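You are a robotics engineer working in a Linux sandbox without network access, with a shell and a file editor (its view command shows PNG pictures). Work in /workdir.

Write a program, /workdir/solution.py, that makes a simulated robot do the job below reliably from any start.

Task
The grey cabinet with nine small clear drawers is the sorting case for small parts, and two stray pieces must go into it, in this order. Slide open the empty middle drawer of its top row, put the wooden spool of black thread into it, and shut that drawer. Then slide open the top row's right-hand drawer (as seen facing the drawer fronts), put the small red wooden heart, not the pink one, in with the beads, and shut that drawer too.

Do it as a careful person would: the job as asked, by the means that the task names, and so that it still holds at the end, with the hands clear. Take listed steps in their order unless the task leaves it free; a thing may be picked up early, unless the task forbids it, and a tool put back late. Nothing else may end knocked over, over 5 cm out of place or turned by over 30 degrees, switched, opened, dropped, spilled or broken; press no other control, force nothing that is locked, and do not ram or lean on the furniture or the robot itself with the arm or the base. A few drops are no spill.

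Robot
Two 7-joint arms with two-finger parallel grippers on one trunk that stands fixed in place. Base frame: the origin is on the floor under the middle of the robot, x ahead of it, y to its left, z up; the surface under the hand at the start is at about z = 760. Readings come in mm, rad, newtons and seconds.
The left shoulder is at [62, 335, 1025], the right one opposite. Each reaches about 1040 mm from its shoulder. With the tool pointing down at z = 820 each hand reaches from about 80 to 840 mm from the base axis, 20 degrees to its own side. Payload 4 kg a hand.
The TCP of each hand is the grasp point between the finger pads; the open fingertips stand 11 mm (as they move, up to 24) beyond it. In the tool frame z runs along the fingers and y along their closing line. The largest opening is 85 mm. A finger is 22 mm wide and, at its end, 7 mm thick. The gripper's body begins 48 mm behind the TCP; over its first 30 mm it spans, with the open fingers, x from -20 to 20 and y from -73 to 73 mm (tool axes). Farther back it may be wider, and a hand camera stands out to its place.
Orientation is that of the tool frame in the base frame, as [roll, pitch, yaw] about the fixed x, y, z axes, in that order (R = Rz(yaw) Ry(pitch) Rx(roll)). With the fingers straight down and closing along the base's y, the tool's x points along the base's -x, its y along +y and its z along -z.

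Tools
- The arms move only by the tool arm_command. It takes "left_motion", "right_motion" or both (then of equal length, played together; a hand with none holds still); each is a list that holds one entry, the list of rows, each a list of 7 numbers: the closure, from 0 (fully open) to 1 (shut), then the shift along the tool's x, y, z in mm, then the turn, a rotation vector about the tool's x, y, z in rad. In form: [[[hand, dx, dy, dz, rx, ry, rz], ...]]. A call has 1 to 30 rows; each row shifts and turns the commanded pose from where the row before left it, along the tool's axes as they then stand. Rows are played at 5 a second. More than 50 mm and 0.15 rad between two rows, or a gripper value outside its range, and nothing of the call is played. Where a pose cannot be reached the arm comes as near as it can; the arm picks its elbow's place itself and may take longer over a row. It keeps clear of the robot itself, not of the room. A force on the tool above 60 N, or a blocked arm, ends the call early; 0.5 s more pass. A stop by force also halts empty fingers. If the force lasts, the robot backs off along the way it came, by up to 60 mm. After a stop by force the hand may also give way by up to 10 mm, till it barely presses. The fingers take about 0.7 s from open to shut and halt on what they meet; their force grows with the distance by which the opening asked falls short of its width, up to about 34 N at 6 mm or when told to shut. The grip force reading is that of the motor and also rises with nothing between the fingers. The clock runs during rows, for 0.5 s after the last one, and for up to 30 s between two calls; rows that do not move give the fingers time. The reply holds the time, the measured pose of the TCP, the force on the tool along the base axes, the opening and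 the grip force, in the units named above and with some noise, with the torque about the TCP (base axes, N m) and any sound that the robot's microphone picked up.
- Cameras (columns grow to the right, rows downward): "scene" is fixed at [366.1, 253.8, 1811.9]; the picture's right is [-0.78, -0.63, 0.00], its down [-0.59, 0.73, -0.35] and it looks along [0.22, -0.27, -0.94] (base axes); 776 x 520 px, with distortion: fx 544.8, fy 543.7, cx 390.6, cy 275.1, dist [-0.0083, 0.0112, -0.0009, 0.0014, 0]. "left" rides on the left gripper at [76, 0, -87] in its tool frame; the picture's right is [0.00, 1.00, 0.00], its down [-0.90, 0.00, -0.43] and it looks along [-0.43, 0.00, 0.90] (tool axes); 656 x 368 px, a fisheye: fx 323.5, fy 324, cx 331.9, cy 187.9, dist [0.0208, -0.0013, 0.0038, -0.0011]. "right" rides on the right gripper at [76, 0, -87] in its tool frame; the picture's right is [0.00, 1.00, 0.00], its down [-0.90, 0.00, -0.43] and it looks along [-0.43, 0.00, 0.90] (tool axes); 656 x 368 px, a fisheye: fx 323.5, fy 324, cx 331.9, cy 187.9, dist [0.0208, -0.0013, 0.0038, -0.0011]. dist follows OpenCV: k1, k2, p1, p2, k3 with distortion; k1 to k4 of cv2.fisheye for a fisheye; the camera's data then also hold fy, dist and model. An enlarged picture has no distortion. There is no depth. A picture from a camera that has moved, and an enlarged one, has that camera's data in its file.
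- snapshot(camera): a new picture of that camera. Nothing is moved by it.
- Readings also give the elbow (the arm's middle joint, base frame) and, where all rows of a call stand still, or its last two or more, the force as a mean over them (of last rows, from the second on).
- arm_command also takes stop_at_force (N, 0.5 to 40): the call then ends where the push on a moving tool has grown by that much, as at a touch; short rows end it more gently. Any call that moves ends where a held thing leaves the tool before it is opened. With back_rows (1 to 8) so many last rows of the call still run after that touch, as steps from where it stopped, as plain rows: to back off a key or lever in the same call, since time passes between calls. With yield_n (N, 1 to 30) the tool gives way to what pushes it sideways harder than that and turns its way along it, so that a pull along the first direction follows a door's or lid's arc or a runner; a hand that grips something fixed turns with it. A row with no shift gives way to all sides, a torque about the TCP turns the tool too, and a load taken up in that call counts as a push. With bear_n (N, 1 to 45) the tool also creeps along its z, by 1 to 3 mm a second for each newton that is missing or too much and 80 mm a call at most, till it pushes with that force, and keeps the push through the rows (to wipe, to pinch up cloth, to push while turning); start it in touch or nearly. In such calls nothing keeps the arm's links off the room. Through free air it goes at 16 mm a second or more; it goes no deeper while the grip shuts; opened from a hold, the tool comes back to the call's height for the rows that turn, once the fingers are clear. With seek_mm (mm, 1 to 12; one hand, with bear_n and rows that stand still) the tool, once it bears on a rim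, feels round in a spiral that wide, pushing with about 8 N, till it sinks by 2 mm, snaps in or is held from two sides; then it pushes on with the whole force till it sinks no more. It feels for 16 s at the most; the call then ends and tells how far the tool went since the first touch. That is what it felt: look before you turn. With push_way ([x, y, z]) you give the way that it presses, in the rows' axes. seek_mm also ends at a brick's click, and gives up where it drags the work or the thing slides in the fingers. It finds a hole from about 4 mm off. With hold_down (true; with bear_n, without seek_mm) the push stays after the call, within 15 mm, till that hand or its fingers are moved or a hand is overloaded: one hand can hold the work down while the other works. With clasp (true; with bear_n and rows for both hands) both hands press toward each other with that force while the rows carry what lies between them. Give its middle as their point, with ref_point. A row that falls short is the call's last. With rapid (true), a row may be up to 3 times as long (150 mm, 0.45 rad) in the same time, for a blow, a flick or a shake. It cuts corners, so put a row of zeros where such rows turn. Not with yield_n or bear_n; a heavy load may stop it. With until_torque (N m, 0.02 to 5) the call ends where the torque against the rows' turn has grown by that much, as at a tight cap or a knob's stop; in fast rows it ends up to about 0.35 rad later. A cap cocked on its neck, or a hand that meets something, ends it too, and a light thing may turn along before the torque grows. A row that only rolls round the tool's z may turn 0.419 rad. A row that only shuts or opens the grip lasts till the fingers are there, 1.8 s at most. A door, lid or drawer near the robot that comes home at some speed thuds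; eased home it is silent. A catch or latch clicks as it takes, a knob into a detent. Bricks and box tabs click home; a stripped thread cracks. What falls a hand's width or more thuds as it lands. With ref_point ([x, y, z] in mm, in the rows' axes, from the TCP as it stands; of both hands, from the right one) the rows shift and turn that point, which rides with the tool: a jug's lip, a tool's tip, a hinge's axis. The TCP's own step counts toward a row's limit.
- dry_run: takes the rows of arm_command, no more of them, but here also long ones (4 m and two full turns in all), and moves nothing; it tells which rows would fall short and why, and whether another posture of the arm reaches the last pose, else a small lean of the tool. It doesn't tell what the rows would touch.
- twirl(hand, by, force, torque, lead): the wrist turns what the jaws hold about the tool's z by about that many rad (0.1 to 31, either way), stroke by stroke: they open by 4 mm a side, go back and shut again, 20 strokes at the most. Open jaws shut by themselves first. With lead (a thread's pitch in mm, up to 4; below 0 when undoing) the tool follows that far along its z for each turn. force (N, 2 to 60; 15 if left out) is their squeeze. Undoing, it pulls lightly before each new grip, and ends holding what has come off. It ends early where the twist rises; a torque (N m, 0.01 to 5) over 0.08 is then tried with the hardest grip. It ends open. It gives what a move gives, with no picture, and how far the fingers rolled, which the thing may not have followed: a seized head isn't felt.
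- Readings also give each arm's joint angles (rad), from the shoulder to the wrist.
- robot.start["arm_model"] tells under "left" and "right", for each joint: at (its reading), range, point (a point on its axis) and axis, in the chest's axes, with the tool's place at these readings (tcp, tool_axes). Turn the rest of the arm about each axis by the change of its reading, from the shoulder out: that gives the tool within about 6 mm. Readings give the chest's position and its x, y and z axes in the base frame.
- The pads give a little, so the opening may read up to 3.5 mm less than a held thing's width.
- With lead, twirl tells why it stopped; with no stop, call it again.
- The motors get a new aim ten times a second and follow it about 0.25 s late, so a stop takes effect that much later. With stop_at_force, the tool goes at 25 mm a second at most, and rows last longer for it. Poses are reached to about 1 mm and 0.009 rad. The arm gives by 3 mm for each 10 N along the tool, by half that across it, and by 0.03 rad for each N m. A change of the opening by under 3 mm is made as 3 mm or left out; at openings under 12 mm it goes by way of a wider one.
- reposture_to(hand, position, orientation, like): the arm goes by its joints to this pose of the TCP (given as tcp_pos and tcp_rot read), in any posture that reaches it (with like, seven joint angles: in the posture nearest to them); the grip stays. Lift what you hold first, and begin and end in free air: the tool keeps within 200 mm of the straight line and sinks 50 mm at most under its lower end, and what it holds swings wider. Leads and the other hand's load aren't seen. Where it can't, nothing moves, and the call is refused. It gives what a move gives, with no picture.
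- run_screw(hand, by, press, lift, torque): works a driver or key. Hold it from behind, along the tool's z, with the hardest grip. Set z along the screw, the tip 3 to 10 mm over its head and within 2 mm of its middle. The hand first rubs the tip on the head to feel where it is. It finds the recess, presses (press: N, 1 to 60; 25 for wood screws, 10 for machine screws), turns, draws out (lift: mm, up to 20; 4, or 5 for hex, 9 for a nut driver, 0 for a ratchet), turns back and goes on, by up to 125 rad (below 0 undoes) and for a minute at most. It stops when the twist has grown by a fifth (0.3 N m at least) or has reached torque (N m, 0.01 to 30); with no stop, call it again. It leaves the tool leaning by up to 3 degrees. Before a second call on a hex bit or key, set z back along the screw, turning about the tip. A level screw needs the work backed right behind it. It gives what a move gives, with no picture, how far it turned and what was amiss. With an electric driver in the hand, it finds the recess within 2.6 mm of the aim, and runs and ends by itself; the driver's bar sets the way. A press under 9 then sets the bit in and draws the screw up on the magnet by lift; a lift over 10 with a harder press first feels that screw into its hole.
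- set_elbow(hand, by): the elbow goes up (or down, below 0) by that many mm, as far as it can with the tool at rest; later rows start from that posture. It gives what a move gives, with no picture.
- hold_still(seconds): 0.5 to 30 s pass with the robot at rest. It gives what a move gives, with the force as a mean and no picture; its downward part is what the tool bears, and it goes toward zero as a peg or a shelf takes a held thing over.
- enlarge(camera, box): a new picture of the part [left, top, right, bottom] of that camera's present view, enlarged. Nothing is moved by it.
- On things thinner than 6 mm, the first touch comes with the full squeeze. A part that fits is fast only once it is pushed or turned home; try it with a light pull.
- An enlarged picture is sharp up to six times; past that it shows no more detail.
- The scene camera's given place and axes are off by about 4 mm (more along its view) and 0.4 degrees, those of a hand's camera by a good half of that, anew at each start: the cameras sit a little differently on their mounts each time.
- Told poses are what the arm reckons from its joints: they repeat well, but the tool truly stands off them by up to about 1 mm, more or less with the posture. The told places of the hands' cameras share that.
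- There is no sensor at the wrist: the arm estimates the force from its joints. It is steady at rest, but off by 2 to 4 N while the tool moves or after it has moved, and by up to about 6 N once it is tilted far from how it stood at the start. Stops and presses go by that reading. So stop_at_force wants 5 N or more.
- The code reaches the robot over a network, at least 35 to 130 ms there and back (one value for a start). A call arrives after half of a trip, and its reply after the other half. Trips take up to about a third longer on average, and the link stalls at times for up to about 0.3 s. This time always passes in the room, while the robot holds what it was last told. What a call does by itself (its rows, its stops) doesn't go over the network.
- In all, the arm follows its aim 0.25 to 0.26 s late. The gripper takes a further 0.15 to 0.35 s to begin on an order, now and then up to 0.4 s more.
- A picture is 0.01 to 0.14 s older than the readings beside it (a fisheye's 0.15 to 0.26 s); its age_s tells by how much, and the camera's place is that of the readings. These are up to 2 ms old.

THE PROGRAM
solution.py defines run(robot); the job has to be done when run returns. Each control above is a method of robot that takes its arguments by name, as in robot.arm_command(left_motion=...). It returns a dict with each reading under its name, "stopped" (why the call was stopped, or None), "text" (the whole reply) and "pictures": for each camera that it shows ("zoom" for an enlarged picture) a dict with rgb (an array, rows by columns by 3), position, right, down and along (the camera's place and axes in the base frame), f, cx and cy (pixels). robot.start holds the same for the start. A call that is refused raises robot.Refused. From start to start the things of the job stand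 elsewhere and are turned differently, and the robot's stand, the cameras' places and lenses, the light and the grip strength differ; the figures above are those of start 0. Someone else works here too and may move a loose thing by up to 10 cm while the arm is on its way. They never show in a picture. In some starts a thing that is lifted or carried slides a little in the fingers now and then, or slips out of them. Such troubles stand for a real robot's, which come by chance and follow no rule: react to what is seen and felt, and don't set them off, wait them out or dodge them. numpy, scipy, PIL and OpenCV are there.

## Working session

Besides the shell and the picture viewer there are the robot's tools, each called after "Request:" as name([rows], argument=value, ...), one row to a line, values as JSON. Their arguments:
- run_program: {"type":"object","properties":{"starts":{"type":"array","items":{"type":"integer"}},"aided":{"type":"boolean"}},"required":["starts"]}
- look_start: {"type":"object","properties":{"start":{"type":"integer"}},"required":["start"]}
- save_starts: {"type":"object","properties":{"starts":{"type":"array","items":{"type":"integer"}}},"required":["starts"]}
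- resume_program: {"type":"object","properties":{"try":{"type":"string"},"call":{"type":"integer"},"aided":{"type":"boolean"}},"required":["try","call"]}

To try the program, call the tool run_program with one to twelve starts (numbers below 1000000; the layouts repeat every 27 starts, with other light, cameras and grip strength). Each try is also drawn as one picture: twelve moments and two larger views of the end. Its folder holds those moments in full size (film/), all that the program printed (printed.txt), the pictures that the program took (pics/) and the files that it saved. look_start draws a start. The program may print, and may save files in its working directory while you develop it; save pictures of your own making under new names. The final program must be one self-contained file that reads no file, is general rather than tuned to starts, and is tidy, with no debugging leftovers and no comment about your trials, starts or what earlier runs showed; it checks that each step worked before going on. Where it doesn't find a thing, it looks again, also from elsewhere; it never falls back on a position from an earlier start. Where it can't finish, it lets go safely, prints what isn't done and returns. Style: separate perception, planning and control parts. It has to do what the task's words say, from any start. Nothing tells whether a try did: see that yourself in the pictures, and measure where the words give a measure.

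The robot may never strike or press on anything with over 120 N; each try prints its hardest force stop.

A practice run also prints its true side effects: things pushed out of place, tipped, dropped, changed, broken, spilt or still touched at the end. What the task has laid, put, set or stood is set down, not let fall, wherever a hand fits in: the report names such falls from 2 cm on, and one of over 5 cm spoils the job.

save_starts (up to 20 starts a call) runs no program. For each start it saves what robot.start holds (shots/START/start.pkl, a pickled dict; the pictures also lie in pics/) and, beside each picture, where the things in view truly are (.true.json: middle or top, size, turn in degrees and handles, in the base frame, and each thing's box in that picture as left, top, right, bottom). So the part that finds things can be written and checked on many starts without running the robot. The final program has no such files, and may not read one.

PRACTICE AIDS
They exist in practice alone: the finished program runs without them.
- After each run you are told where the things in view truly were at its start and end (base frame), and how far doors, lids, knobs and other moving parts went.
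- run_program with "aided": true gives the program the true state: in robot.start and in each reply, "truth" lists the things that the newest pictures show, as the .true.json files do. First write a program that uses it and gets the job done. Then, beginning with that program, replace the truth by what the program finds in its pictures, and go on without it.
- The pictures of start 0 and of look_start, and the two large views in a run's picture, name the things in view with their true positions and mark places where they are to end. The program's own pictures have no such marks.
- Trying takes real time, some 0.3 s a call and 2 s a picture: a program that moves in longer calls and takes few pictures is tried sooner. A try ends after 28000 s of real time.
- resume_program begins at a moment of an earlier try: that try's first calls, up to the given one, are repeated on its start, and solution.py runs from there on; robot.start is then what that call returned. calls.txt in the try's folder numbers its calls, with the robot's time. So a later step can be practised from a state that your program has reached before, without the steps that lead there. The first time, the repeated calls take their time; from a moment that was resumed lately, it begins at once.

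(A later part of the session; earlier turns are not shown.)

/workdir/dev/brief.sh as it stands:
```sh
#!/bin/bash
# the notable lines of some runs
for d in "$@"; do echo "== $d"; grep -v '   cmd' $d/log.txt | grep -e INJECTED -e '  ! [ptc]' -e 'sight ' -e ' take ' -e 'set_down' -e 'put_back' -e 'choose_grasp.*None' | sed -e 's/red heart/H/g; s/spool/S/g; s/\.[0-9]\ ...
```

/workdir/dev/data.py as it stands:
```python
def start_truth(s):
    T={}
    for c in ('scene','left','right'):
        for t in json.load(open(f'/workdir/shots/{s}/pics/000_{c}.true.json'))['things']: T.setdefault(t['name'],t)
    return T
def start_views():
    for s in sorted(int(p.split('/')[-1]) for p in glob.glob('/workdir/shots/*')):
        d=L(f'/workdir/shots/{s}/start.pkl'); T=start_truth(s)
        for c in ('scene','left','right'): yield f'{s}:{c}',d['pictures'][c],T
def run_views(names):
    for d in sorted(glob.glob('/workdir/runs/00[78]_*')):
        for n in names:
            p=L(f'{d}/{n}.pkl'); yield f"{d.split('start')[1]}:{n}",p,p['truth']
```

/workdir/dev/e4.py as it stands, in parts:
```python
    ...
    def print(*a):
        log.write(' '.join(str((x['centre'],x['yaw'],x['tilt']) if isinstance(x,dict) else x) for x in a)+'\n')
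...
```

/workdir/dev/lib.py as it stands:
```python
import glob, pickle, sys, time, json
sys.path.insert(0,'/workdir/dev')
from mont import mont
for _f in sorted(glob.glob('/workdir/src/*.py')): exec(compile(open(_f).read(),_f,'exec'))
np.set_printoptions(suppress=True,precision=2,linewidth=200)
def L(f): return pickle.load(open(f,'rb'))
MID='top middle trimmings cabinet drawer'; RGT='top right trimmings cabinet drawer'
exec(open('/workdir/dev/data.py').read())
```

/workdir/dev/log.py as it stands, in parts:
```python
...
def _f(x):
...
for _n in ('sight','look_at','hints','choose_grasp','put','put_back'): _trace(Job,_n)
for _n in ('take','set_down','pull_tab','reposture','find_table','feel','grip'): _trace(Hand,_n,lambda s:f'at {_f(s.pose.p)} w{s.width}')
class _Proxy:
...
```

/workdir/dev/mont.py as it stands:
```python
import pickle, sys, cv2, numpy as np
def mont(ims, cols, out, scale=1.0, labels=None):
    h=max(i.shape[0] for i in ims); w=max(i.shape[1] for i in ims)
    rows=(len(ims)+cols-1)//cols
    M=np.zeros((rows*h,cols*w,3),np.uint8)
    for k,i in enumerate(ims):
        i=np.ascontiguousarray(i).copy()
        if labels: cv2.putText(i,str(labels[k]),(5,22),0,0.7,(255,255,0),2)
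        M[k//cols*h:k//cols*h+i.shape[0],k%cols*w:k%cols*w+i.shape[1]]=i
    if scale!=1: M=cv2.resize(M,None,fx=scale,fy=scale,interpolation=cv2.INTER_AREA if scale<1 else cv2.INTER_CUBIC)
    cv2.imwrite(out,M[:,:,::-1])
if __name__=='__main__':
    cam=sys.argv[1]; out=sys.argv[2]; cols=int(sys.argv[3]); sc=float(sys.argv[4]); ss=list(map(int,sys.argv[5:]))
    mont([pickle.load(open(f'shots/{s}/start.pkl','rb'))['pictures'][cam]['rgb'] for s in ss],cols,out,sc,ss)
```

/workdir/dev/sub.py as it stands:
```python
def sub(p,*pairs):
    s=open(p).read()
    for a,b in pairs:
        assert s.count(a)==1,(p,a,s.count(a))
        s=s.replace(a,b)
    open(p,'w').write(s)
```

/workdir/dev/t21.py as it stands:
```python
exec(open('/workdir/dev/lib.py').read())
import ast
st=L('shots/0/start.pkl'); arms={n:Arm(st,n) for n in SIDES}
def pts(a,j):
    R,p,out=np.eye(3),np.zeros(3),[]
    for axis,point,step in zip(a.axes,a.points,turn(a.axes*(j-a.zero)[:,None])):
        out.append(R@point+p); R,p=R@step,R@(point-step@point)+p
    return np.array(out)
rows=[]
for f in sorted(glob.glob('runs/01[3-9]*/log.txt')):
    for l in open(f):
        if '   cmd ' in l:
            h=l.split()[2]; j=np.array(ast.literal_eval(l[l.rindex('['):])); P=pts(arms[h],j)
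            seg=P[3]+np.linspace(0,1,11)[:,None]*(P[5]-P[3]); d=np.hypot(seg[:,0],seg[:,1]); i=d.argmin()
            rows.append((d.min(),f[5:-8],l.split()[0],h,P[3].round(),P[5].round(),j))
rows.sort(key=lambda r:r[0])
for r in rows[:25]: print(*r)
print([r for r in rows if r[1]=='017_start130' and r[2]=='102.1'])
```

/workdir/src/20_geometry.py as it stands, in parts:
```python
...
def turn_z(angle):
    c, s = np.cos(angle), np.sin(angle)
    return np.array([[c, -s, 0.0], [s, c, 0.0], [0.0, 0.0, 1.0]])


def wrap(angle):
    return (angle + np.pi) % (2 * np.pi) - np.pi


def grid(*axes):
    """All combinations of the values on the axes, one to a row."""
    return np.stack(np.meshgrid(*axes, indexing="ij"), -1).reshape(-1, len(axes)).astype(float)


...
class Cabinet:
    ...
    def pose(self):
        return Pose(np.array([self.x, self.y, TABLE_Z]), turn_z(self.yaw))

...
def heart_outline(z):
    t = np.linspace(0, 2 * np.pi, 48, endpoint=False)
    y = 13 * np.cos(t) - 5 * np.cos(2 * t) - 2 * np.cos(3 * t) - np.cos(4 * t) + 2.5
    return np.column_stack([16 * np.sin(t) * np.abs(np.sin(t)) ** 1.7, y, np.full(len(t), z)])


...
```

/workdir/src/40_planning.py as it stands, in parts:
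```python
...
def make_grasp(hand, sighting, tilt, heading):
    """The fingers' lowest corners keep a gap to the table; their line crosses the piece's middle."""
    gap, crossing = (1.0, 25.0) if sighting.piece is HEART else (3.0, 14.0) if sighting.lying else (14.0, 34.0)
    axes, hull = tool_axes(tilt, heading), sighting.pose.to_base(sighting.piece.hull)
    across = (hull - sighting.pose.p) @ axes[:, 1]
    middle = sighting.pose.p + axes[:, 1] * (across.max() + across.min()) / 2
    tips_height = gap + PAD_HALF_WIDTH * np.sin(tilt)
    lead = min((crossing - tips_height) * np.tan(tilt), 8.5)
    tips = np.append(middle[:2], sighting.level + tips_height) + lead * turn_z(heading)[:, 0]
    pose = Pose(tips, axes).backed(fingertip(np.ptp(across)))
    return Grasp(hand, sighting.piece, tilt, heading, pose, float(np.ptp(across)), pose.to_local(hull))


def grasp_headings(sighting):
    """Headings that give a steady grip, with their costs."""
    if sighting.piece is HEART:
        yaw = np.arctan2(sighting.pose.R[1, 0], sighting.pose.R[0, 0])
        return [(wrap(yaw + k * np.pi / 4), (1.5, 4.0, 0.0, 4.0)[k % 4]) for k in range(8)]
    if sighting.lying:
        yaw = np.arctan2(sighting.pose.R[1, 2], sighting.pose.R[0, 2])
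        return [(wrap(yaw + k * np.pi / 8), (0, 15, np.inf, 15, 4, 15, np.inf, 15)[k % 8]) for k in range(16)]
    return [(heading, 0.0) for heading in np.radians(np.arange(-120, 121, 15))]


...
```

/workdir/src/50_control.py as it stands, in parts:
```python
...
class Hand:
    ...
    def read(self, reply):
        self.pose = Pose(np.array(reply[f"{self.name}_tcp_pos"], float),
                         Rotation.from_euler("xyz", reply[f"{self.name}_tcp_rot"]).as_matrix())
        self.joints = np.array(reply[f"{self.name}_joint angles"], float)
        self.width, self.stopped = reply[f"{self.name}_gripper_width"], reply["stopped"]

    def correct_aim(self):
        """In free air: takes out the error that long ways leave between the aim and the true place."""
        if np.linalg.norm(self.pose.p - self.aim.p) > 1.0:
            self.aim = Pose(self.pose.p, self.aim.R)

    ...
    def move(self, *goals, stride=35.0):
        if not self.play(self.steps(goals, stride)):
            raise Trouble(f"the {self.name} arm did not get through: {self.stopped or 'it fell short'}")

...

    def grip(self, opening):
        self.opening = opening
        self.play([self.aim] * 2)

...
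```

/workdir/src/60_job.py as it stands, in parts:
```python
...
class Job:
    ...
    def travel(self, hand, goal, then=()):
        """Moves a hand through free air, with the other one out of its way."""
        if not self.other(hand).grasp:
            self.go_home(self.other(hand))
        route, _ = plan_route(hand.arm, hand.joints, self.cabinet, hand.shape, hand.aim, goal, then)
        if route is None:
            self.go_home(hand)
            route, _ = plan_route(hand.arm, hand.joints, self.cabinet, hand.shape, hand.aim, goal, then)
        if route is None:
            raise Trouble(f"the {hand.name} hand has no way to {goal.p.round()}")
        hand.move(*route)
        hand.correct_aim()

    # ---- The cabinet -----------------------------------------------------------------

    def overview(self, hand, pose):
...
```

Request:
resume_program(try="017_start130", call=107, aided=true)

```text
start 130: the program ran to its end; ended at 232 s after 2 calls; force stops 0; side effects: motif is still touched; picture: runs/018_start130/film.png
truly, at the start (base frame, mm): top middle trimmings cabinet drawer middle [800.0, 20.0, 929.0], slid to 0.0 (shut 0.0, open 117.0); thread spool middle [570.0, -22.0, 781.0], turned -48.0 degrees; top right trimmings cabinet drawer middle [800.0, -96.0, 929.0], slid to 0.0 (shut 0.0, open 117.0); wooden heart middle [618.0, -294.0, 762.0], turned -66.0 degrees; top right trimmings cabinet drawer inside top [801.0, -96.0, 913.0], turned -90.0 degrees; wooden bead middle [750.0, -132.0, 922.0], turned -90.0 degrees
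truly, at the end (base frame, mm): top middle trimmings cabinet drawer middle [795.0, 18.0, 929.0], slid to 0.0 (shut 0.0, open 117.0); thread spool middle [793.0, 17.0, 934.0], turned -45.0 degrees; top right trimmings cabinet drawer middle [686.0, -99.0, 929.0], slid to 110.2 (shut 0.0, open 117.0); wooden heart middle [586.0, -257.0, 818.0], turned -113.0 degrees; top right trimmings cabinet drawer inside top [688.0, -99.0, 913.0], turned -90.0 degrees; pearl flower middle [705.0, -262.0, 762.0], turned -73.0 degrees; pearl flower middle [705.0, -244.0, 762.0], turned -90.0 degrees; pearl flower middle [705.0, -280.0, 762.0], turned -56.0 degrees; pearl flower middle [705.0, -298.0, 762.0], turned -39.0 degrees; pearl flower middle [705.0, -316.0, 762.0], turned -22.0 degrees; pearl flower middle [725.0, -262.0, 762.0], turned 12.0 degrees; wooden bead middle [636.0, -135.0, 922.0], turned -90.0 degrees; pearl flower middle [725.0, -244.0, 762.0], turned -5.0 degrees; pearl flower middle [725.0, -280.0, 762.0], turned 29.0 degrees; backing card middle [725.0, -280.0, 760.0], turned -90.0 degrees; pearl flower middle [725.0, -298.0, 762.0], turned 46.0 degrees
truly, parts that move: top middle trimmings cabinet drawer slides from 0 (shut) to 117 (open) mm: 0 at the start, 0 to 111.3 on the way, 0 at the end; top right trimmings cabinet drawer slides from 0 (shut) to 117 (open) mm: 0 at the start, 0 to 110.3 on the way, 110.2 at the end; top left trimmings cabinet drawer slides from 0 (shut) to 117 (open) mm: 0 at the start, 0 to 0 on the way, 0 at the end; middle left trimmings cabinet drawer slides from 0 (shut) to 117 (open) mm: 0 at the start, 0 to 0 on the way, 0 at the end; banding wheel head turns from 0 (shut) to 360 (open) degrees: -0 at the start, -0 to -0 on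 the way, -0 at the end; bottom middle trimmings cabinet drawer slides from 0 (shut) to 117 (open) mm: 0 at the start, 0 to 0 on the way, 0 at the end; middle middle trimmings cabinet drawer slides from 0 (shut) to 117 (open) mm: 0 at the start, 0 to 0 on the way, 0 at the end; middle right trimmings cabinet drawer slides from 0 (shut) to 117 (open) mm: 0 at the start, 0 to 0 on the way, 0 at the end
top middle trimmings cabinet drawer', 'centre': [795.0, 18.0, 929.0], 'handles': [[718.0, 17.0, 944.0]], 'moves': 'slides', 'axis': [-1.0, -0.01, 0.0], 'now': 0.0, 'shut_open': [0.0, 117.0]}, {'name': 'thread spool', 'centre': [793.0, 17.0, 934.0], 'size': [28.0, 28.0, 43.0], 'yaw': -45.0, 'tilt': 0, 'foot_top_z': [913.0, 956.0]}, {'name': 'top right trimmings cabinet drawer', 'centre': [686.0, -99.0, 929.0], 'handles': [[608.0, -100.0, 944.0]], 'moves': 'slides', 'axis': [-1.0, -0.01, 0.0], 'now': 110.2, 'shut_open': [0.0, 117.0]}, {'name': 'wooden heart', 'centre': [586.0, -257.0, 818.0], 'size': [32.0, 29.0, 5.0], 'yaw': -114.0, 'tilt': 1, 'foot_top_z': [815.0, 821.0]}, {'name': 'top right trimmings cabinet drawer inside', 'top': [688.0, -99.0, 913.0], 'size': [102.0, 135.0], 'yaw': -90.0}, {'name': 'pearl flower', 'centre': [705.0, -262.0, 762.0], 'size': [10.0, 9.0, 3.0], 'yaw': -73.0, 'tilt': 0, 'foot_top_z': [761.0, 764.0]}, {'name': 'pearl flower', 'centre': [705.0, -244.0, 762.0], 'size': [10.0, 9.0, 3.0], 'yaw': -90.0, 'tilt': 0, 'foot_top_z': [761.0, 764.0]}, {'name': 'pearl flower', 'centre': [705.0, -280.0, 762.0], 'size': [10.0, 9.0, 3.0], 'yaw': -56.0, 'tilt': 0, 'foot_top_z': [761.0, 764.0]}, {'name': 'pearl flower', 'centre': [705.0, -298.0, 762.0], 'size': [10.0, 9.0, 3.0], 'yaw': -39.0, 'tilt': 0, 'foot_top_z': [761.0, 764.0]}, {'name': 'pearl flower', 'centre':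 [705.0, -316.0, 762.0], 'size': [10.0, 9.0, 3.0], 'yaw': -22.0, 'tilt': 0, 'foot_top_z': [761.0, 764.0]}, {'name': 'pearl flower', 'centre': [725.0, -262.0, 762.0], 'size': [10.0, 9.0, 3.0], 'yaw': 12.0, 'tilt': 0, 'foot_top_z': [761.0, 764.0]}, {'name': 'wooden bead', 'centre': [636.0, -135.0, 922.0], 'size': [20.0, 19.0, 19.0], 'yaw': -90.0, 'tilt': 0, 'foot_top_z': [913.0, 932.0]}, {'name': 'pearl flower', 'centre': [725.0, -280.0, 762.0], 'size': [10.0, 9.0, 3.0], 'yaw': 29.0, 'tilt': 0, 'foot_top_z': [761.0, 764.0]}, {'name': 'backing card', 'centre': [725.0, -280.0, 760.0], 'size': [90.0, 60.0, 1.0], 'yaw': -90.0, 'tilt': 0, 'foot_top_z': [760.0, 761.0]}, {'name': 'pearl flower', 'centre': [725.0, -298.0, 762.0], 'size': [10.0, 9.0, 3.0], 'yaw': 46.0, 'tilt': 0, 'foot_top_z': [761.0, 764.0]}, {'name': 'wooden bead', 'centre': [662.0, -125.0, 922.0], 'size': [20.0, 19.0, 19.0], 'yaw': -90.0, 'tilt': 0, 'foot_top_z': [913.0, 932.0]}]
[{'name': 'wooden heart', 'centre': [586.0, -257.0, 818.0], 'size': [32.0, 29.0, 5.0], 'yaw': -114.0, 'tilt': 1, 'foot_top_z': [815.0, 820.0]}]
```

View /workdir/runs/018_start130/b.png

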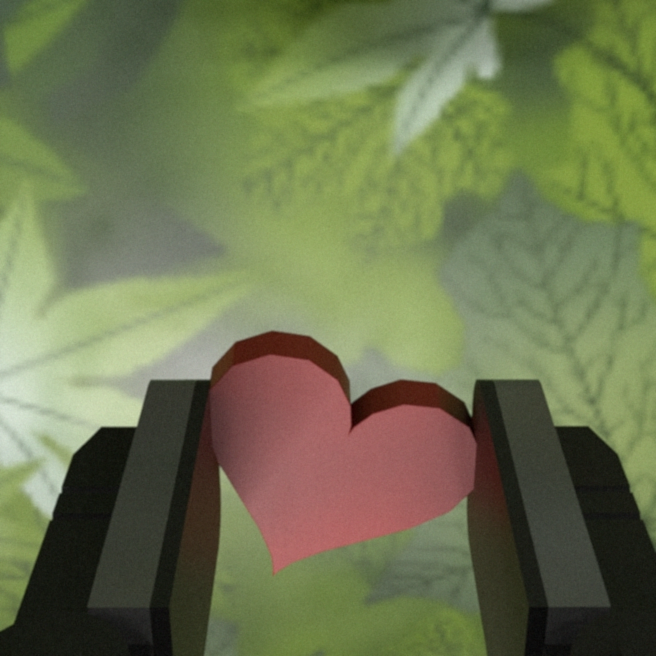

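```bash
cd /workdir; cat > dev/t22.py <<'E'
exec(open('/workdir/dev/lib.py').read())
H=heart_outline(0)[:,:2]
for a in range(0,95,5):
    d=np.array([np.cos(np.radians(a)),np.sin(np.radians(a))]); n=np.array([-d[1],d[0]])
    s=H@d; t=H@n
    hi=t[s>s.max()-0.5]; lo=t[s<s.min()+0.5]
    print(a,round(np.ptp(s),1),'contacts +',hi.min().round(1),hi.max().round(1),' -',lo.min().round(1),lo.max().round(1))
print(H[:25].round(1).tolist())
E
python3 dev/t22.py
```

```text
0 32.0 contacts + 4.0 8.9  - 4.0 8.9
5 31.9 contacts + 5.1 7.5  - 5.3 7.9
10 31.6 contacts + 3.6 6.1  - 6.7 9.2
15 31.5 contacts + 2.1 7.0  - 5.3 10.4
20 31.1 contacts + 0.6 5.5  - 6.4 9.1
25 30.5 contacts + 1.5 3.9  - 7.6 10.2
30 30.0 contacts + -0.1 2.3  - 5.8 11.3
35 29.4 contacts + -1.7 3.1  - 3.8 9.6
40 28.7 contacts + -0.9 1.5  - 4.7 10.6
45 28.5 contacts + -2.4 -0.0  - -10.3 5.6
50 29.3 contacts + -4.0 0.7  - -9.3 -9.1
55 29.8 contacts + -5.6 -0.9  - -8.3 -8.1
60 30.2 contacts + -4.8 -2.4  - -7.3 -7.1
65 30.4 contacts + -6.3 -3.9  - -6.1 -6.0
70 30.5 contacts + -7.7 -3.1  - -5.0 -4.8
75 30.3 contacts + -6.9 -4.5  - -3.8 -3.6
80 30.0 contacts + -8.3 -5.9  - -2.5 -2.4
85 29.6 contacts + -9.6 -7.3  - -1.3 -1.2
90 28.9 contacts + -10.9 10.9  - -0.1 0.1
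[[0.0, 7.5], [0.1, 7.8], [0.4, 8.8], [1.2, 10.2], [2.5, 11.8], [4.2, 13.2], [6.3, 14.1], [8.6, 14.4], [10.9, 14.0], [12.9, 12.9], [14.6, 11.1], [15.6, 8.9], [16.0, 6.5], [15.6, 4.0], [14.6, 1.6], [12.9, -0.8], [10.9, -3.0], [8.6, -5.1], [6.3, -7.1], [4.2, -9.0], [2.5, -10.8], [1.2, -12.3], [0.4, -13.5], [0.1, -14.2], [0.0, -14.5]]
```

```bash
cd /workdir; head -c 1500 runs/018_start130/printed.txt; echo; cat dev/data.py | head -30; python3 - <<'E'
import sys; sys.path.insert(0,'dev')
from sub import sub
sub('src/40_planning.py',
('''    """The fingers' lowest corners keep a gap to the table; their line crosses the piece's middle."""
''','''    """The fingers' lowest corners keep a gap to the table; the pads are centred on what they will touch."""
'''),
('''    across = (hull - sighting.pose.p) @ axes[:, 1]
    middle = sighting.pose.p + axes[:, 1] * (across.max() + across.min()) / 2
''','''    along, across, _ = ((hull - sighting.pose.p) @ turn_z(heading)).T
    touched = along[(across > across.max() - 0.7) | (across < across.min() + 0.7)]
    middle = sighting.pose.p + turn_z(heading) @ [midrange(touched), midrange(across), 0.0]
'''),
('''        return [(wrap(yaw + k * np.pi / 4), (1.5, 4.0, 0.0, 4.0)[k % 4]) for k in range(8)]
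''','''        return [(wrap(yaw + k * np.pi / 4), (2.0, 0.0, 4.0, 0.0)[k % 4]) for k in range(8)]
'''))
sub('src/20_geometry.py',
('''def grid(*axes):''','''def midrange(values):
    return (values.min() + values.max()) / 2


def grid(*axes):'''))
sub('src/50_control.py',
('''    def grip(self, opening):
''','''    def raise_elbow(self):
        """Long ways let the elbow sink toward the trunk; this takes it back up."""
        if self.joints[2] > 0.5:
            self.read(self.robot.set_elbow(hand=self.name, by=200.0))

    def grip(self, opening):
'''))
sub('src/60_job.py',
('''        hand.move(*route)
        hand.correct_aim()
''','''        hand.move(*route)
        hand.correct_aim()
        if not hand.grasp:
            hand.raise_elbow()
'''))
sub('dev/log.py',("'find_table','feel','grip')","'find_table','feel','grip','raise_elbow')"),
("lambda s:f'at {_f(s.pose.p)} w{s.width}')","lambda s:f'at {_f(s.pose.p)} w{s.width} j3={s.joints[2]:.2f}')"))
E
dev/build.sh dev/log.py; python3 dev/t14.py 0 27 | cut -d'|' -f2
```

```text
{'right_tcp_pos': [587.6, -260.2, 839.2], 'right_tcp_rot': [3.14, -0.004, 0.002], 'right_wrist_force': [0.7, -1.9, 1.8], 'right_moment': [0.34, 0.05, 0.04], 'right_gripper_width': 30.4, 'right_grasp_force': 40.4, 'right_joint angles': [0.326, 0.744, 0.337, 1.497, -0.278, 0.946, 0.091], 'right_elbow': [333.1, -243.8, 1332.9], "right joints allow a turn about the tool's z of": [3.665, -4.014]}
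[{'name': 'top middle trimmings cabinet drawer', 'centre': [795.0, 18.0, 929.0], 'handles': [[718.0, 17.0, 944.0]], 'moves': 'slides', 'axis': [-1.0, -0.01, 0.0], 'now': 0.0, 'shut_open': [0.0, 117.0]}, {'name': 'thread spool', 'centre': [793.0, 17.0, 934.0], 'size': [28.0, 28.0, 43.0], 'yaw': -45.0, 'tilt': 0, 'foot_top_z': [913.0, 956.0]}, {'name': 'top right trimmings cabinet drawer', 'centre': [686.0, -99.0, 929.0], 'handles': [[608.0, -100.0, 944.0]], 'moves': 'slides', 'axis': [-1.0, -0.01, 0.0], 'now': 110.2, 'shut_open': [0.0, 117.0]}, {'name': 'wooden heart', 'centre': [586.0, -257.0, 818.0], 'size': [32.0, 29.0, 5.0], 'yaw': -114.0, 'tilt': 1, 'foot_top_z': [815.0, 821.0]}, {'name': 'top right trimmings cabinet drawer inside', 'top': [688.0, -99.0, 913.0], 'size': [102.0, 135.0], 'yaw': -90.0}, {'name': 'pearl flower', 'centre': [705.0, -262.0, 762.0], 'size': [10.0, 9.0, 3.0], 'yaw': -73.0, 'tilt': 0, 'foot_top_z': [761.0, 764.0]}, {'name': 'pearl flower', 'centre': [705.0, -244.0, 762.0], 'size': [10.0, 9.0, 3.0], 'yaw': -90.0, 'tilt': 0, 'foot_top_z': [761.0, 764.0]}, {'name'
def start_truth(s):
    T={}
    for c in ('scene','left','right'):
        for t in json.load(open(f'/workdir/shots/{s}/pics/000_{c}.true.json'))['things']: T.setdefault(t['name'],t)
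    return T
def start_views():
    for s in sorted(int(p.split('/')[-1]) for p in glob.glob('/workdir/shots/*')):
        d=L(f'/workdir/shots/{s}/start.pkl'); T=start_truth(s)
        for c in ('scene','left','right'): yield f'{s}:{c}',d['pictures'][c],T
def run_views(names):
    for d in sorted(glob.glob('/workdir/runs/00[78]_*')):
        for n in names:
            p=L(f'{d}/{n}.pkl'); yield f"{d.split('start')[1]}:{n}",p,p['truth']
1460 solution.py
 red h -91,-228 open #0 r t20 h28 w28 pl t20 z945 c1.1 0.1s []
 red h -331,-155 open #0 r t0 h-27 w28 pl t10 z942 c2.5 0.2s []
 red h -229,-215 open #0 r t0 h-49 w28 pl t20 z945 c3.8 0.1s []
 red h -126,-254 open #0 r t0 h-142 w28 pl t20 z945 c2.5 0.1s []
 red h -194,-147 open #1 r t20 h11 w28 pl t20 z945 c1.4 0.2s []
 red h -284,-265 open #0 r t0 h42 w28 pl t20 z945 c3.9 0.1s []
 red h -171,-308 open #0 r t0 h-25 w28 pl t10 z942 c2.0 0.1s [('r', -1, 113, 2)]
 red h -170,-149 open #0 r t30 h-60 w28 pl t20 z945 c1.8 0.1s []
 red h -193,-283 open #0 r t0 h16 w28 pl t20 z945 c2.5 0.1s []
 red h -300,-252 open #0 r t0 h43 w28 pl t20 z945 c3.0 0.2s []
 red h -157,-268 open #0 r t0 h-38 w28 pl t10 z941 c1.9 0.1s []
 red h -267,-214 open #0 r t0 h-25 w28 pl t10 z942 c2.4 0.2s []
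 red h -192,-312 open #0 r t0 h21 w28 pl t20 z945 c4.9 0.1s []
 red h -144,-288 open #0 r t0 h-17 w28 pl t15 z944 c2.0 0.1s []
 red h -246,-184 open #0 r t0 h-89 w28 pl t20 z945 c4.6 0.2s []
 red h -88,-288 open #0 r t0 h-14 w28 pl t20 z945 c3.2 0.1s []
 red h -104,-230 open #0 r t20 h9 w28 pl t20 z945 c1.5 0.1s []
 red h -136,-178 open #0 r t56 h103 w28 pl t25 z948 c4.4 0.1s []
 red h -291,-143 open #0 r t0 h-11 w28 pl t15 z944 c3.4 0.2s []
 red h -116,-342 open #0 r t0 h-22 w28 pl t15 z944 c3.1 0.1s []
 red h -185,-151 open #0 r t30 h3 w28 pl t20 z946 c1.5 0.1s []
 red h -96,-255 open #0 r t0 h-86 w28 pl t20 z945 c3.0 0.1s []
 red h -113,-314 open #0 r t0 h-21 w28 pl t10 z942 c2.4 0.1s []
 red h -160,-217 open #0 r t10 h-20 w28 pl t20 z946 c2.4 0.1s []
 red h -122,-222 open #0 r t20 h4 w29 pl t20 z945 c1.7 0.1s []
 red h -143,-262 open #0 r t0 h-8 w28 pl t20 z945 c5.5 0.1s []
 red h -341,-147 open #0 r t0 h29 w28 pl t20 z945 c4.6 0.2s []
```

Request:
run_program(starts=[54,56,58,61,130])

```text
start 54: the program ran to its end; ended at 275 s after 133 calls; force stops 0; side effects: none; picture: runs/019_start54/film.png
truly, at the start (base frame, mm): top middle trimmings cabinet drawer middle [800.0, 70.0, 929.0], slid to 0.0 (shut 0.0, open 117.0); thread spool middle [433.0, 295.0, 781.0], turned -65.0 degrees; top middle trimmings cabinet drawer inside top [802.0, 70.0, 913.0], turned -90.0 degrees; top right trimmings cabinet drawer middle [800.0, -46.0, 929.0], slid to 0.0 (shut 0.0, open 117.0); wooden heart middle [639.0, -158.0, 762.0], turned -17.0 degrees; top right trimmings cabinet drawer inside top [801.0, -46.0, 913.0], turned -90.0 degrees; wooden bead middle [750.0, -82.0, 922.0], turned -90.0 degrees; wooden bead middle [750.0, 222.0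, 922.0], turned -90.0 degrees; wooden bead middle [750.0, 150.0, 922.0], turned -90.0 degrees; wooden bead middle [776.0, -72.0, 922.0], turned -90.0 degrees; wooden bead middle [776.0, 212.0, 922.0], turned -90.0 degrees
truly, at the end (base frame, mm): top middle trimmings cabinet drawer middle [799.0, 70.0, 929.0], slid to 0.0 (shut 0.0, open 117.0); thread spool middle [790.0, 71.0, 934.0], turned -138.0 degrees; top middle trimmings cabinet drawer inside top [800.0, 70.0, 913.0], turned -90.0 degrees; top right trimmings cabinet drawer middle [799.0, -46.0, 929.0], slid to 0.0 (shut 0.0, open 117.0); wooden heart middle [805.0, -50.0, 915.0], turned -47.0 degrees; top right trimmings cabinet drawer inside top [801.0, -46.0, 913.0], turned -90.0 degrees; length of yarn middle [626.0, 397.0, 768.0]; wooden heart middle [665.0, -416.0, 762.0], turned -40.0 degrees; wooden star middle [670.0, -367.0, 762.0], turned -65.0 degrees; wooden star middle [670.0, -466.0, 762.0], turned -15.0 degrees; wooden bead middle [748.0, 222.0, 922.0], turned -90.0 degrees; wooden bead middle [748.0, 198.0, 922.0], turned -90.0 degrees; pearl flower middle [705.0, -266.0, 762.0], turned -22.0 degrees; wooden bead middle [774.0, 212.0, 922.0], turned -90.0 degrees; pearl flower middle [705.0, -248.0, 762.0], turned -39.0 degrees; wooden bead middle [749.0, 174.0, 922.0], turned -90.0 degrees
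truly, parts that move: top middle trimmings cabinet drawer slides from 0 (shut) to 117 (open) mm: 0 at the start, 0 to 111.4 on the way, 0 at the end; top right trimmings cabinet drawer slides from 0 (shut) to 117 (open) mm: 0 at the start, 0 to 112.1 on the way, 0 at the end; top left trimmings cabinet drawer slides from 0 (shut) to 117 (open) mm: 0 at the start, 0 to 0 on the way, 0 at the end; middle left trimmings cabinet drawer slides from 0 (shut) to 117 (open) mm: 0 at the start, 0 to 0 on the way, 0 at the end; middle middle trimmings cabinet drawer slides from 0 (shut) to 117 (open) mm: 0 at the start, 0 to 0 on the way, 0 at the end; middle right trimmings cabinet drawer slides from 0 (shut) to 117 (open) mm: 0 at the start, 0 to 0 on the way, 0 at the end
Trouble: the red heart slipped out of the right hand.
Done: both pieces are in their drawers, and the drawers are shut.

start 56: the program ran to its end; ended at 280 s after 139 calls; force stops 0; side effects: none; picture: runs/019_start56/film.png
truly, at the start (base frame, mm): top middle trimmings cabinet drawer middle [850.0, 20.0, 929.0], slid to 0.0 (shut 0.0, open 117.0); thread spool middle [448.0, -52.0, 781.0], turned 136.0 degrees; top middle trimmings cabinet drawer inside top [851.0, 20.0, 913.0], turned -90.0 degrees; top right trimmings cabinet drawer middle [850.0, -96.0, 929.0], slid to 0.0 (shut 0.0, open 117.0); wooden heart middle [551.0, -195.0, 762.0], turned -94.0 degrees; top right trimmings cabinet drawer inside top [851.0, -96.0, 913.0], turned -90.0 degrees
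truly, at the end (base frame, mm): top middle trimmings cabinet drawer middle [848.0, 21.0, 929.0], slid to 0.0 (shut 0.0, open 117.0); thread spool middle [840.0, 20.0, 934.0], turned 136.0 degrees; top middle trimmings cabinet drawer inside top [850.0, 21.0, 913.0], turned -90.0 degrees; top right trimmings cabinet drawer middle [848.0, -95.0, 929.0], slid to 0.1 (shut 0.0, open 117.0); wooden heart middle [851.0, -99.0, 915.0], turned -47.0 degrees; top right trimmings cabinet drawer inside top [850.0, -95.0, 913.0], turned -90.0 degrees; length of yarn middle [676.0, 347.0, 768.0]; wooden star middle [720.0, -416.0, 762.0], turned -65.0 degrees; wooden heart middle [715.0, -465.0, 762.0], turned -40.0 degrees; wooden star middle [721.0, -515.0, 762.0], turned -15.0 degrees; leaf-patterned jar middle [631.0, 651.0, 827.0], turned 90.0 degrees; pearl flower middle [755.0, -316.0, 762.0], turned -22.0 degrees; pearl flower middle [755.0, -298.0, 762.0], turned -39.0 degrees; pearl flower middle [755.0, -280.0, 762.0], turned -56.0 degrees; pearl flower middle [775.0, -316.0, 762.0], turned 63.0 degrees; pearl flower middle [755.0, -262.0, 762.0], turned -73.0 degrees
truly, parts that move: top middle trimmings cabinet drawer slides from 0 (shut) to 117 (open) mm: 0 at the start, 0 to 112.1 on the way, 0 at the end; top right trimmings cabinet drawer slides from 0 (shut) to 117 (open) mm: 0 at the start, 0 to 110.8 on the way, 0.1 at the end; top left trimmings cabinet drawer slides from 0 (shut) to 117 (open) mm: 0 at the start, 0 to 0 on the way, 0 at the end; banding wheel head turns from 0 (shut) to 360 (open) degrees: -0 at the start, -0 to -0 on the way, -0 at the end; glue gun switch slides from 0 (shut) to 13 (open) mm: 0 at the start, 0 to 0 on the way, 0 at the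 end; middle middle trimmings cabinet drawer slides from 0 (shut) to 117 (open) mm: 0 at the start, 0 to 0 on the way, 0 at the end; middle right trimmings cabinet drawer slides from 0 (shut) to 117 (open) mm: 0 at the start, 0 to 0 on the way, 0 at the end
Trouble: the red heart slipped out of the right hand.
Done: both pieces are in their drawers, and the drawers are shut.

start 58: the program ran to its end; ended at 273 s after 127 calls; force stops 0; side effects: none; picture: runs/019_start58/film.png
truly, at the start (base frame, mm): top middle trimmings cabinet drawer middle [850.0, 20.0, 929.0], slid to 0.0 (shut 0.0, open 117.0); thread spool middle [548.0, 313.0, 781.0], turned -35.0 degrees; top right trimmings cabinet drawer middle [850.0, -96.0, 929.0], slid to 0.0 (shut 0.0, open 117.0); wooden heart middle [586.0, -127.0, 762.0], turned -34.0 degrees; top right trimmings cabinet drawer inside top [851.0, -96.0, 913.0], turned -90.0 degrees
truly, at the end (base frame, mm): top middle trimmings cabinet drawer middle [849.0, 16.0, 929.0], slid to 0.0 (shut 0.0, open 117.0); thread spool middle [842.0, 15.0, 934.0], turned 10.0 degrees; top middle trimmings cabinet drawer inside top [851.0, 16.0, 913.0], turned -89.0 degrees; top right trimmings cabinet drawer middle [852.0, -100.0, 929.0], slid to 0.1 (shut 0.0, open 117.0); wooden heart middle [856.0, -107.0, 915.0], turned -46.0 degrees; top right trimmings cabinet drawer inside top [853.0, -100.0, 913.0], turned -89.0 degrees; length of yarn middle [676.0, 347.0, 768.0]; wooden star middle [720.0, -417.0, 762.0], turned -65.0 degrees; wooden heart middle [715.0, -466.0, 762.0], turned -40.0 degrees; wooden star middle [720.0, -516.0, 762.0], turned -15.0 degrees; leaf-patterned jar middle [631.0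, 651.0, 827.0], turned 90.0 degrees; pearl flower middle [755.0, -316.0, 762.0], turned -22.0 degrees; pearl flower middle [755.0, -298.0, 762.0], turned -39.0 degrees; pearl flower middle [755.0, -280.0, 762.0], turned -56.0 degrees; pearl flower middle [775.0, -316.0, 762.0], turned 63.0 degrees; pearl flower middle [755.0, -262.0, 762.0], turned -73.0 degrees
truly, parts that move: top middle trimmings cabinet drawer slides from 0 (shut) to 117 (open) mm: 0 at the start, 0 to 112.5 on the way, 0 at the end; top right trimmings cabinet drawer slides from 0 (shut) to 117 (open) mm: 0 at the start, 0 to 111.7 on the way, 0.1 at the end; top left trimmings cabinet drawer slides from 0 (shut) to 117 (open) mm: 0 at the start, 0 to 0 on the way, 0 at the end; banding wheel head turns from 0 (shut) to 360 (open) degrees: -0 at the start, -0 to -0 on the way, -0 at the end; glue gun switch slides from 0 (shut) to 13 (open) mm: 0 at the start, 0 to 0 on the way, 0 at the end; middle middle trimmings cabinet drawer slides from 0 (shut) to 117 (open) mm: 0 at the start, 0 to 0 on the way, 0 at the end; middle right trimmings cabinet drawer slides from 0 (shut) to 117 (open) mm: 0 at the start, 0 to 0 on the way, 0 at the end
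Trouble: the red heart is no longer where it can be taken.
Done: both pieces are in their drawers, and the drawers are shut.

start 61: the program ran to its end; ended at 255 s after 121 calls; force stops 0; side effects: none; picture: runs/019_start61/film.png
truly, at the start (base frame, mm): top middle trimmings cabinet drawer middle [850.0, -30.0, 929.0], slid to 0.0 (shut 0.0, open 117.0); thread spool middle [499.0, 73.0, 781.0], turned -53.0 degrees; top middle trimmings cabinet drawer inside top [851.0, -30.0, 913.0], turned -90.0 degrees; top right trimmings cabinet drawer middle [850.0, -146.0, 929.0], slid to 0.0 (shut 0.0, open 117.0); wooden heart middle [611.0, -179.0, 762.0], turned 75.0 degrees; top right trimmings cabinet drawer inside top [851.0, -146.0, 913.0], turned -90.0 degrees
truly, at the end (base frame, mm): top middle trimmings cabinet drawer middle [846.0, -30.0, 929.0], slid to 0.0 (shut 0.0, open 117.0); thread spool middle [838.0, -31.0, 934.0], turned -53.0 degrees; top middle trimmings cabinet drawer inside top [848.0, -30.0, 913.0], turned -90.0 degrees; top right trimmings cabinet drawer middle [846.0, -146.0, 929.0], slid to 0.0 (shut 0.0, open 117.0); wooden heart middle [859.0, -151.0, 915.0], turned 48.0 degrees; top right trimmings cabinet drawer inside top [848.0, -146.0, 913.0], turned -90.0 degrees; leaf-patterned jar middle [631.0, 601.0, 827.0], turned 90.0 degrees; length of yarn middle [676.0, 297.0, 768.0]; wooden star middle [720.0, -466.0, 762.0], turned -65.0 degrees; wooden heart middle [715.0, -515.0, 762.0], turned -40.0 degrees; pearl flower middle [755.0, -366.0, 762.0], turned -22.0 degrees; pearl flower middle [755.0, -348.0, 762.0], turned -39.0 degrees; pearl flower middle [755.0, -330.0, 762.0], turned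 -56.0 degrees; pearl flower middle [755.0, -312.0, 762.0], turned -73.0 degrees; pearl flower middle [775.0, -366.0, 762.0], turned 63.0 degrees; pearl flower middle [755.0, -294.0, 762.0], turned -90.0 degrees
truly, parts that move: top middle trimmings cabinet drawer slides from 0 (shut) to 117 (open) mm: 0 at the start, 0 to 111.2 on the way, 0 at the end; top right trimmings cabinet drawer slides from 0 (shut) to 117 (open) mm: 0 at the start, 0 to 111.7 on the way, 0 at the end; top left trimmings cabinet drawer slides from 0 (shut) to 117 (open) mm: 0 at the start, 0 to 0 on the way, 0 at the end; banding wheel head turns from 0 (shut) to 360 (open) degrees: -0 at the start, -0 to -0 on the way, -0 at the end; middle middle trimmings cabinet drawer slides from 0 (shut) to 117 (open) mm: 0 at the start, 0 to 0 on the way, 0 at the end; middle right trimmings cabinet drawer slides from 0 (shut) to 117 (open) mm: 0 at the start, 0 to 0 on the way, 0 at the end
Done: both pieces are in their drawers, and the drawers are shut.

start 130: the program ran to its end; ended at 250 s after 121 calls; force stops 0; side effects: none; picture: runs/019_start130/film.png
truly, at the start (base frame, mm): top middle trimmings cabinet drawer middle [800.0, 20.0, 929.0], slid to 0.0 (shut 0.0, open 117.0); thread spool middle [570.0, -22.0, 781.0], turned -48.0 degrees; top right trimmings cabinet drawer middle [800.0, -96.0, 929.0], slid to 0.0 (shut 0.0, open 117.0); wooden heart middle [618.0, -294.0, 762.0], turned -66.0 degrees; top right trimmings cabinet drawer inside top [801.0, -96.0, 913.0], turned -90.0 degrees; wooden bead middle [750.0, -132.0, 922.0], turned -90.0 degrees
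truly, at the end (base frame, mm): top middle trimmings cabinet drawer middle [795.0, 18.0, 929.0], slid to 0.0 (shut 0.0, open 117.0); thread spool middle [788.0, 16.0, 934.0], turned -46.0 degrees; top middle trimmings cabinet drawer inside top [797.0, 18.0, 913.0], turned -89.0 degrees; top right trimmings cabinet drawer middle [797.0, -98.0, 929.0], slid to 0.1 (shut 0.0, open 117.0); wooden heart middle [801.0, -104.0, 915.0], turned -46.0 degrees; top right trimmings cabinet drawer inside top [799.0, -98.0, 913.0], turned -89.0 degrees; length of yarn middle [626.0, 347.0, 768.0]; wooden star middle [670.0, -416.0, 762.0], turned -65.0 degrees; wooden heart middle [665.0, -465.0, 762.0], turned -40.0 degrees; wooden star middle [671.0, -515.0, 762.0], turned -15.0 degrees; pearl flower middle [705.0, -316.0, 762.0], turned -22.0 degrees; pearl flower middle [705.0, -298.0, 762.0], turned -39.0 degrees; leaf-patterned jar middle [581.0, 651.0, 827.0], turned 90.0 degrees; pearl flower middle [705.0, -280.0, 762.0], turned -56.0 degrees; pearl flower middle [725.0, -316.0, 762.0], turned 63.0 degrees; pearl flower middle [725.0, -298.0, 762.0], turned 46.0 degrees
truly, parts that move: top middle trimmings cabinet drawer slides from 0 (shut) to 117 (open) mm: 0 at the start, 0 to 110.8 on the way, 0 at the end; top right trimmings cabinet drawer slides from 0 (shut) to 117 (open) mm: 0 at the start, 0 to 111.6 on the way, 0.1 at the end; top left trimmings cabinet drawer slides from 0 (shut) to 117 (open) mm: 0 at the start, 0 to 0 on the way, 0 at the end; middle left trimmings cabinet drawer slides from 0 (shut) to 117 (open) mm: 0 at the start, 0 to 0 on the way, 0 at the end; banding wheel head turns from 0 (shut) to 360 (open) degrees: -0 at the start, -0 to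 -0 on the way, -0 at the end; bottom middle trimmings cabinet drawer slides from 0 (shut) to 117 (open) mm: 0 at the start, 0 to 0 on the way, 0 at the end; middle middle trimmings cabinet drawer slides from 0 (shut) to 117 (open) mm: 0 at the start, 0 to 0 on the way, 0 at the end; middle right trimmings cabinet drawer slides from 0 (shut) to 117 (open) mm: 0 at the start, 0 to 0 on the way, 0 at the end
Done: both pieces are in their drawers, and the drawers are shut.
```

```bash
cd /workdir; cat > dev/widths.py <<'E'
import glob,re,sys
for f in sorted(sum((glob.glob(g+'/log.txt') for g in sys.argv[1:]),[])):
    hand=None; out=[]
    for l in open(f):
        m=re.search(r' take (\w+) .*-> True .* w([\d.]+)',l)
        if m: hand=m.group(1); out.append(' | '+hand[0]+':'+m.group(2)); continue
        if hand and f' cmd {hand} ' in l: out.append(re.search(r' w ([\d.]+)',l).group(1))
        if hand and (f' grip {hand}' in l or 'slipped' in l): hand=None
    print(f[5:-8],' '.join(out))
E
python3 dev/widths.py 'runs/019*'; dev/brief.sh runs/019_start5[468]; grep -B3 -A1 'held thing' runs/019*/log.txt | cut -c10-210; sed -i "s/01\[3-9\]/019/" dev/t21.py; python3 dev/t21.py | head -5; grep -B1 'raise_elbow' runs/019_start130/log.txt | cut -c1-150 | head -30
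```

```text
019_start130  | l:27.2 27.2 27.2 27.2 27.2 27.2 33.5  | r:27.6 27.6 27.6 27.6 27.6 32.5
019_start54  | l:27.2 27.2 27.2 27.2 27.2 34.0  | r:28.8 0.0 84.8  | r:28.0 28.0 28.0 28.0 28.0 32.4
019_start56  | l:27.2 27.2 27.2 27.2 27.2 34.0  | r:27.6 26.8 0.0  | r:28.1 28.1 28.1 28.1 28.1 32.8
019_start58  | l:27.1 27.1 27.1 27.1 27.1 34.1  | r:28.1 28.1 28.1 28.1 28.1 28.1 32.4
019_start61  | l:27.5 27.5 27.5 27.5 27.5 34.9  | r:28.1 28.1 28.1 28.1 28.1 28.1 32.5
== runs/019_start54
  54.6 sight  [S pic5]  -> S(S [432, 295, 781] m0.86) 
  82.2 sight  [S pic8]  -> S(S [432, 295, 781] m0.94) 
  92.0 take left [G(left P([432, 293, 799] t20 h75) w27.4 c1.1)]  -> True at [432, 292, 854] w27.2 j3=-0.28
 111.3 set_down left [P([676, 71, 953] t20 h-0)] [25] -> True at [677, 71, 1026] w34.0 j3=-0.75
 114.3 sight  [S pic9]  -> S(S [678, 72, 934] m0.88) 
 148.9 sight  [H pic12]  -> S(H [638, -158, 762] m0.95) 
 153.1 sight  [H pic13]  -> S(H [638, -157, 762] m0.94) 
 165.7 take right [G(right P([638, -158, 784] t0 h-15) w28.6 c5.0)]  -> True at [638, -158, 839] w28.8 j3=-0.45
 175.1 sight  [H pic14]  -> S(H [533, -342, 762] m0.91) 
 203.0 sight  [H pic17]  -> S(H [534, -343, 762] m0.93) 
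 215.8 take right [G(right P([529, -341, 784] t0 h41) w28.4 c3.0)]  -> True at [529, -341, 839] w28.0 j3=-0.85
 235.0 set_down right [P([686, -44, 940] t10 h-0)] [25] -> True at [685, -45, 1013] w32.4 j3=-0.59
 237.7 sight  [H pic18]  -> S(H [690, -49, 915] m0.91) 
== runs/019_start56
  56.5 sight  [S pic8]  -> S(S [447, -51, 781] m0.83) 
  88.2 sight  [S pic11]  -> S(S [447, -52, 781] m0.92) 
  98.1 take left [G(left P([444, -52, 799] t30 h0) w27.4 c0.5)]  -> True at [443, -52, 854] w27.2 j3=-0.04
 117.5 set_down left [P([725, 19, 953] t30 h0)] [25] -> True at [726, 18, 1026] w34.0 j3=-0.33
 120.4 sight  [S pic12]  -> S(S [729, 17, 934] m0.93) 
 153.2 sight  [H pic15]  -> S(H [550, -193, 762] m0.93) 
 180.1 sight  [H pic18]  -> S(H [551, -194, 762] m0.93) 
 193.0 take right [G(right P([553, -190, 784] t0 h-50) w28.4 c3.5)]  -> True at [553, -189, 838] w27.6 j3=-0.24
 198.6   ! put the H slipped out of the right hand
 204.2 sight  [H pic19]  -> S(H [624, -259, 762] m0.91) 
 208.5 sight  [H pic20]  -> S(H [625, -259, 762] m0.92) 
 221.7 take right [G(right P([623, -255, 784] t0 h4) w28.4 c3.0)]  -> True at [623, -256, 839] w28.1 j3=-0.44
 240.3 set_down right [P([735, -96, 940] t10 h0)] [25] -> True at [735, -96, 1012] w32.8 j3=-0.39
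 243.3 sight  [H pic21]  -> S(H [740, -100, 915] m0.93) 
== runs/019_start58
  51.8 sight  [S pic5]  -> S(S [548, 310, 781] m0.83) 
  81.0 sight  [S pic8]  -> S(S [548, 310, 781] m0.92) 
  90.8 take left [G(left P([546, 312, 799] t30 h-45) w27.4 c1.0)]  -> True at [545, 311, 854] w27.1 j3=-0.77
 110.1 set_down left [P([726, 16, 953] t30 h-0)] [25] -> True at [727, 16, 1026] w34.1 j3=0.57
 113.1 sight  [S pic9]  -> S(S [730, 15, 934] m0.90) 
 150.4 sight  [H pic12]  -> S(H [585, -125, 762] m0.90) 
 154.8 sight  [H pic13]  -> None 
 159.6 sight  [H pic14]  -> S(H [585, -125, 762] m0.90) 
 164.0 sight  [H pic15]  -> S(H [586, -126, 762] m0.78) 
 177.7 take right [G(right P([583, -122, 784] t0 h9) w28.4 c3.2)]  -> True at [582, -122, 839] w28.1 j3=-0.26
 230.2 set_down right [P([739, -105, 940] t10 h0)] [25] -> True at [738, -105, 1013] w32.9 j3=-0.19
 233.2 sight  [H pic18]  -> S(H [744, -107, 915] m0.88) 
start54/log.txt- 163.7 grip right [0.0]  -> None at [638.7, -158.5, 784.6] w28.8 j3=-0.43
start54/log.txt- 165.7     cmd right 7 [638.5, -158.5, 839.2] F [1.1, -0.3, -0.5] w 28.8 [0.084, 0.93, -0.445, 1.155, 0.393, 1.138, -0.798]
start54/log.txt- 165.7 take right [G(right P([638.7, -158.1, 784.0] t0 h-15) w28.6 c5.0)]  -> True at [638.5, -158.5, 839.2] w28.8 j3=-0.45
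start54/log.txt: 168.9   STOP right stopped in row 12 (right hand): the held thing left the tool; the commanded pose is now the measured one [] [535.0, -342.4, 838.7] F [0.8, -1.0, -0.1] w 0.0
start54/log.txt- 168.9     cmd right 12 [535.0, -342.4, 838.7] F [0.8, -1.0, -0.1] w 0.0 [-0.367, 0.702, -0.539, 1.693, 0.456, 0.871, -0.375]

start56/log.txt- 193.0     cmd right 7 [553.7, -189.8, 838.8] F [-1.7, 0.6, -0.1] w 27.6 [0.129, 0.716, -0.244, 1.552, 0.206, 0.899, -1.314]
start56/log.txt- 193.0 take right [G(right P([553.3, -190.3, 784.1] t0 h-50) w28.4 c3.5)]  -> True at [553.7, -189.8, 838.8] w27.6 j3=-0.24
start56/log.txt- 197.9     cmd right 14 [638.1, -257.3, 838.3] F [-1.7, 2.0, -0.9] w 26.8 [-0.103, 0.89, -0.461, 1.255, 0.405, 1.087, -0.398]
start56/log.txt: 198.6   STOP right stopped in row 1 (right hand): the held thing left the tool; the commanded pose is now the measured one [] [638.2, -257.1, 841.1] F [-1.4, 2.0, -1.2] w 0.0
start56/log.txt- 198.6     cmd right 22 [638.2, -257.1, 841.1] F [-1.4, 2.0, -1.2] w 0.0 [-0.103, 0.885, -0.463, 1.253, 0.403, 1.093, -0.398]
112.30608189025143 019_start130 77.9 right [  99.  -53. 1340.] [ 338.   21. 1150.] [ 1.46  0.71  0.87  1.82  1.12  0.25 -1.96]
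146.21482522610987 019_start61 114.6 left [ 103.  104. 1377.] [ 274.  -30. 1149.] [ 1.41  0.57  0.54  1.91  1.4   0.55 -2.23]
148.14092858748123 019_start61 73.5 left [ 105.  104. 1377.] [ 274.  -31. 1149.] [ 1.4   0.57  0.53  1.91  1.4   0.55 -2.22]
158.77014225349103 019_start61 186.9 left [ 145.   65. 1340.] [ 273. -150. 1149.] [ 1.28  0.72  0.22  1.52  1.19  0.83 -1.98]
160.32051340085894 019_start56 55.4 right [ 121. -135. 1393.] [ 205.   94. 1194.] [ 1.29  0.51  0.08  1.75  0.72  1.15 -2.14]
  29.5     cmd left 14 [600.4, 21.8, 984.8] F [-0.3, 1.2, -4.9] w 85.2 [1.016, 0.531, 0.255, 1.915, 1.67, 0.565, -2.297]
  29.5 raise_elbow left []  -> None at [600.4, 21.8, 984.8] w85.2 j3=0.26
--
  38.8     cmd right 15 [599.5, 21.3, 985.0] F [0.4, -2.4, -1.0] w 85.2 [1.187, 0.602, 0.422, 1.812, 1.47, 0.511, -2.178]
  38.8 raise_elbow right []  -> None at [599.5, 21.3, 985.0] w85.2 j3=0.42
--
  49.9     cmd right 13 [492.7, -20.4, 956.3] F [1.1, -2.0, 2.2] w 85.2 [0.86, 0.401, -0.08, 1.943, 1.108, 0.651, -1.798]
  49.9 raise_elbow right []  -> None at [492.7, -20.4, 956.3] w85.2 j3=-0.08
--
  59.3     cmd left 15 [544.3, -23.9, 865.2] F [-1.7, -0.1, -2.5] w 85.2 [0.483, 0.75, -0.452, 1.515, 0.778, 0.827, -1.3]
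  59.3 raise_elbow left []  -> None at [544.3, -23.9, 865.2] w85.2 j3=-0.45
--
  77.9     cmd right 15 [599.9, 20.1, 985.4] F [1.3, -2.1, 2.1] w 85.2 [1.459, 0.714, 0.873, 1.82, 1.124, 0.25, -1.962]
  80.0 raise_elbow right []  -> None at [599.7, 19.1, 985.2] w85.2 j3=0.25
--
  97.5     cmd right 5 [486.7, 19.1, 985.7] F [0.6, -2.0, 1.7] w 85.2 [1.26, 0.478, 0.178, 2.011, 1.492, 0.792, -2.334]
  97.5 raise_elbow right []  -> None at [486.7, 19.1, 985.7] w85.2 j3=0.18
--
 127.1     cmd left 8 [487.3, 17.6, 986.0] F [-0.8, -1.1, -4.0] w 85.2 [0.97, 0.435, -0.148, 2.103, 1.62, 0.915, -2.405]
 127.1 raise_elbow left []  -> None at [487.3, 17.6, 986.0] w85.2 j3=-0.15
--
 145.6     cmd left 5 [597.3, 19.0, 984.8] F [-0.1, 0.9, -5.0] w 85.2 [0.784, 0.532, -0.087, 1.908, 1.719, 0.74, -2.281]
 145.6 raise_elbow left []  -> None at [597.3, 19.0, 984.8] w85.2 j3=-0.09
--
 153.3     cmd right 8 [551.5, -254.0, 937.3] F [-1.1, -2.4, 0.3] w 85.2 [0.764, 0.4, 0.349, 2.053, 1.007, 0.522, -1.84]
 153.3 raise_elbow right []  -> None at [551.5, -254.0, 937.3] w85.2 j3=0.35
--
 156.8     cmd right 7 [598.4, -96.9, 985.7] F [-0.3, -0.8, 1.8] w 85.2 [0.953, 0.447, 0.335, 2.091, 2.004, 0.496, -2.56]
 156.8 raise_elbow right []  -> None at [598.4, -96.9, 985.7] w85.2 j3=0.34
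--
```

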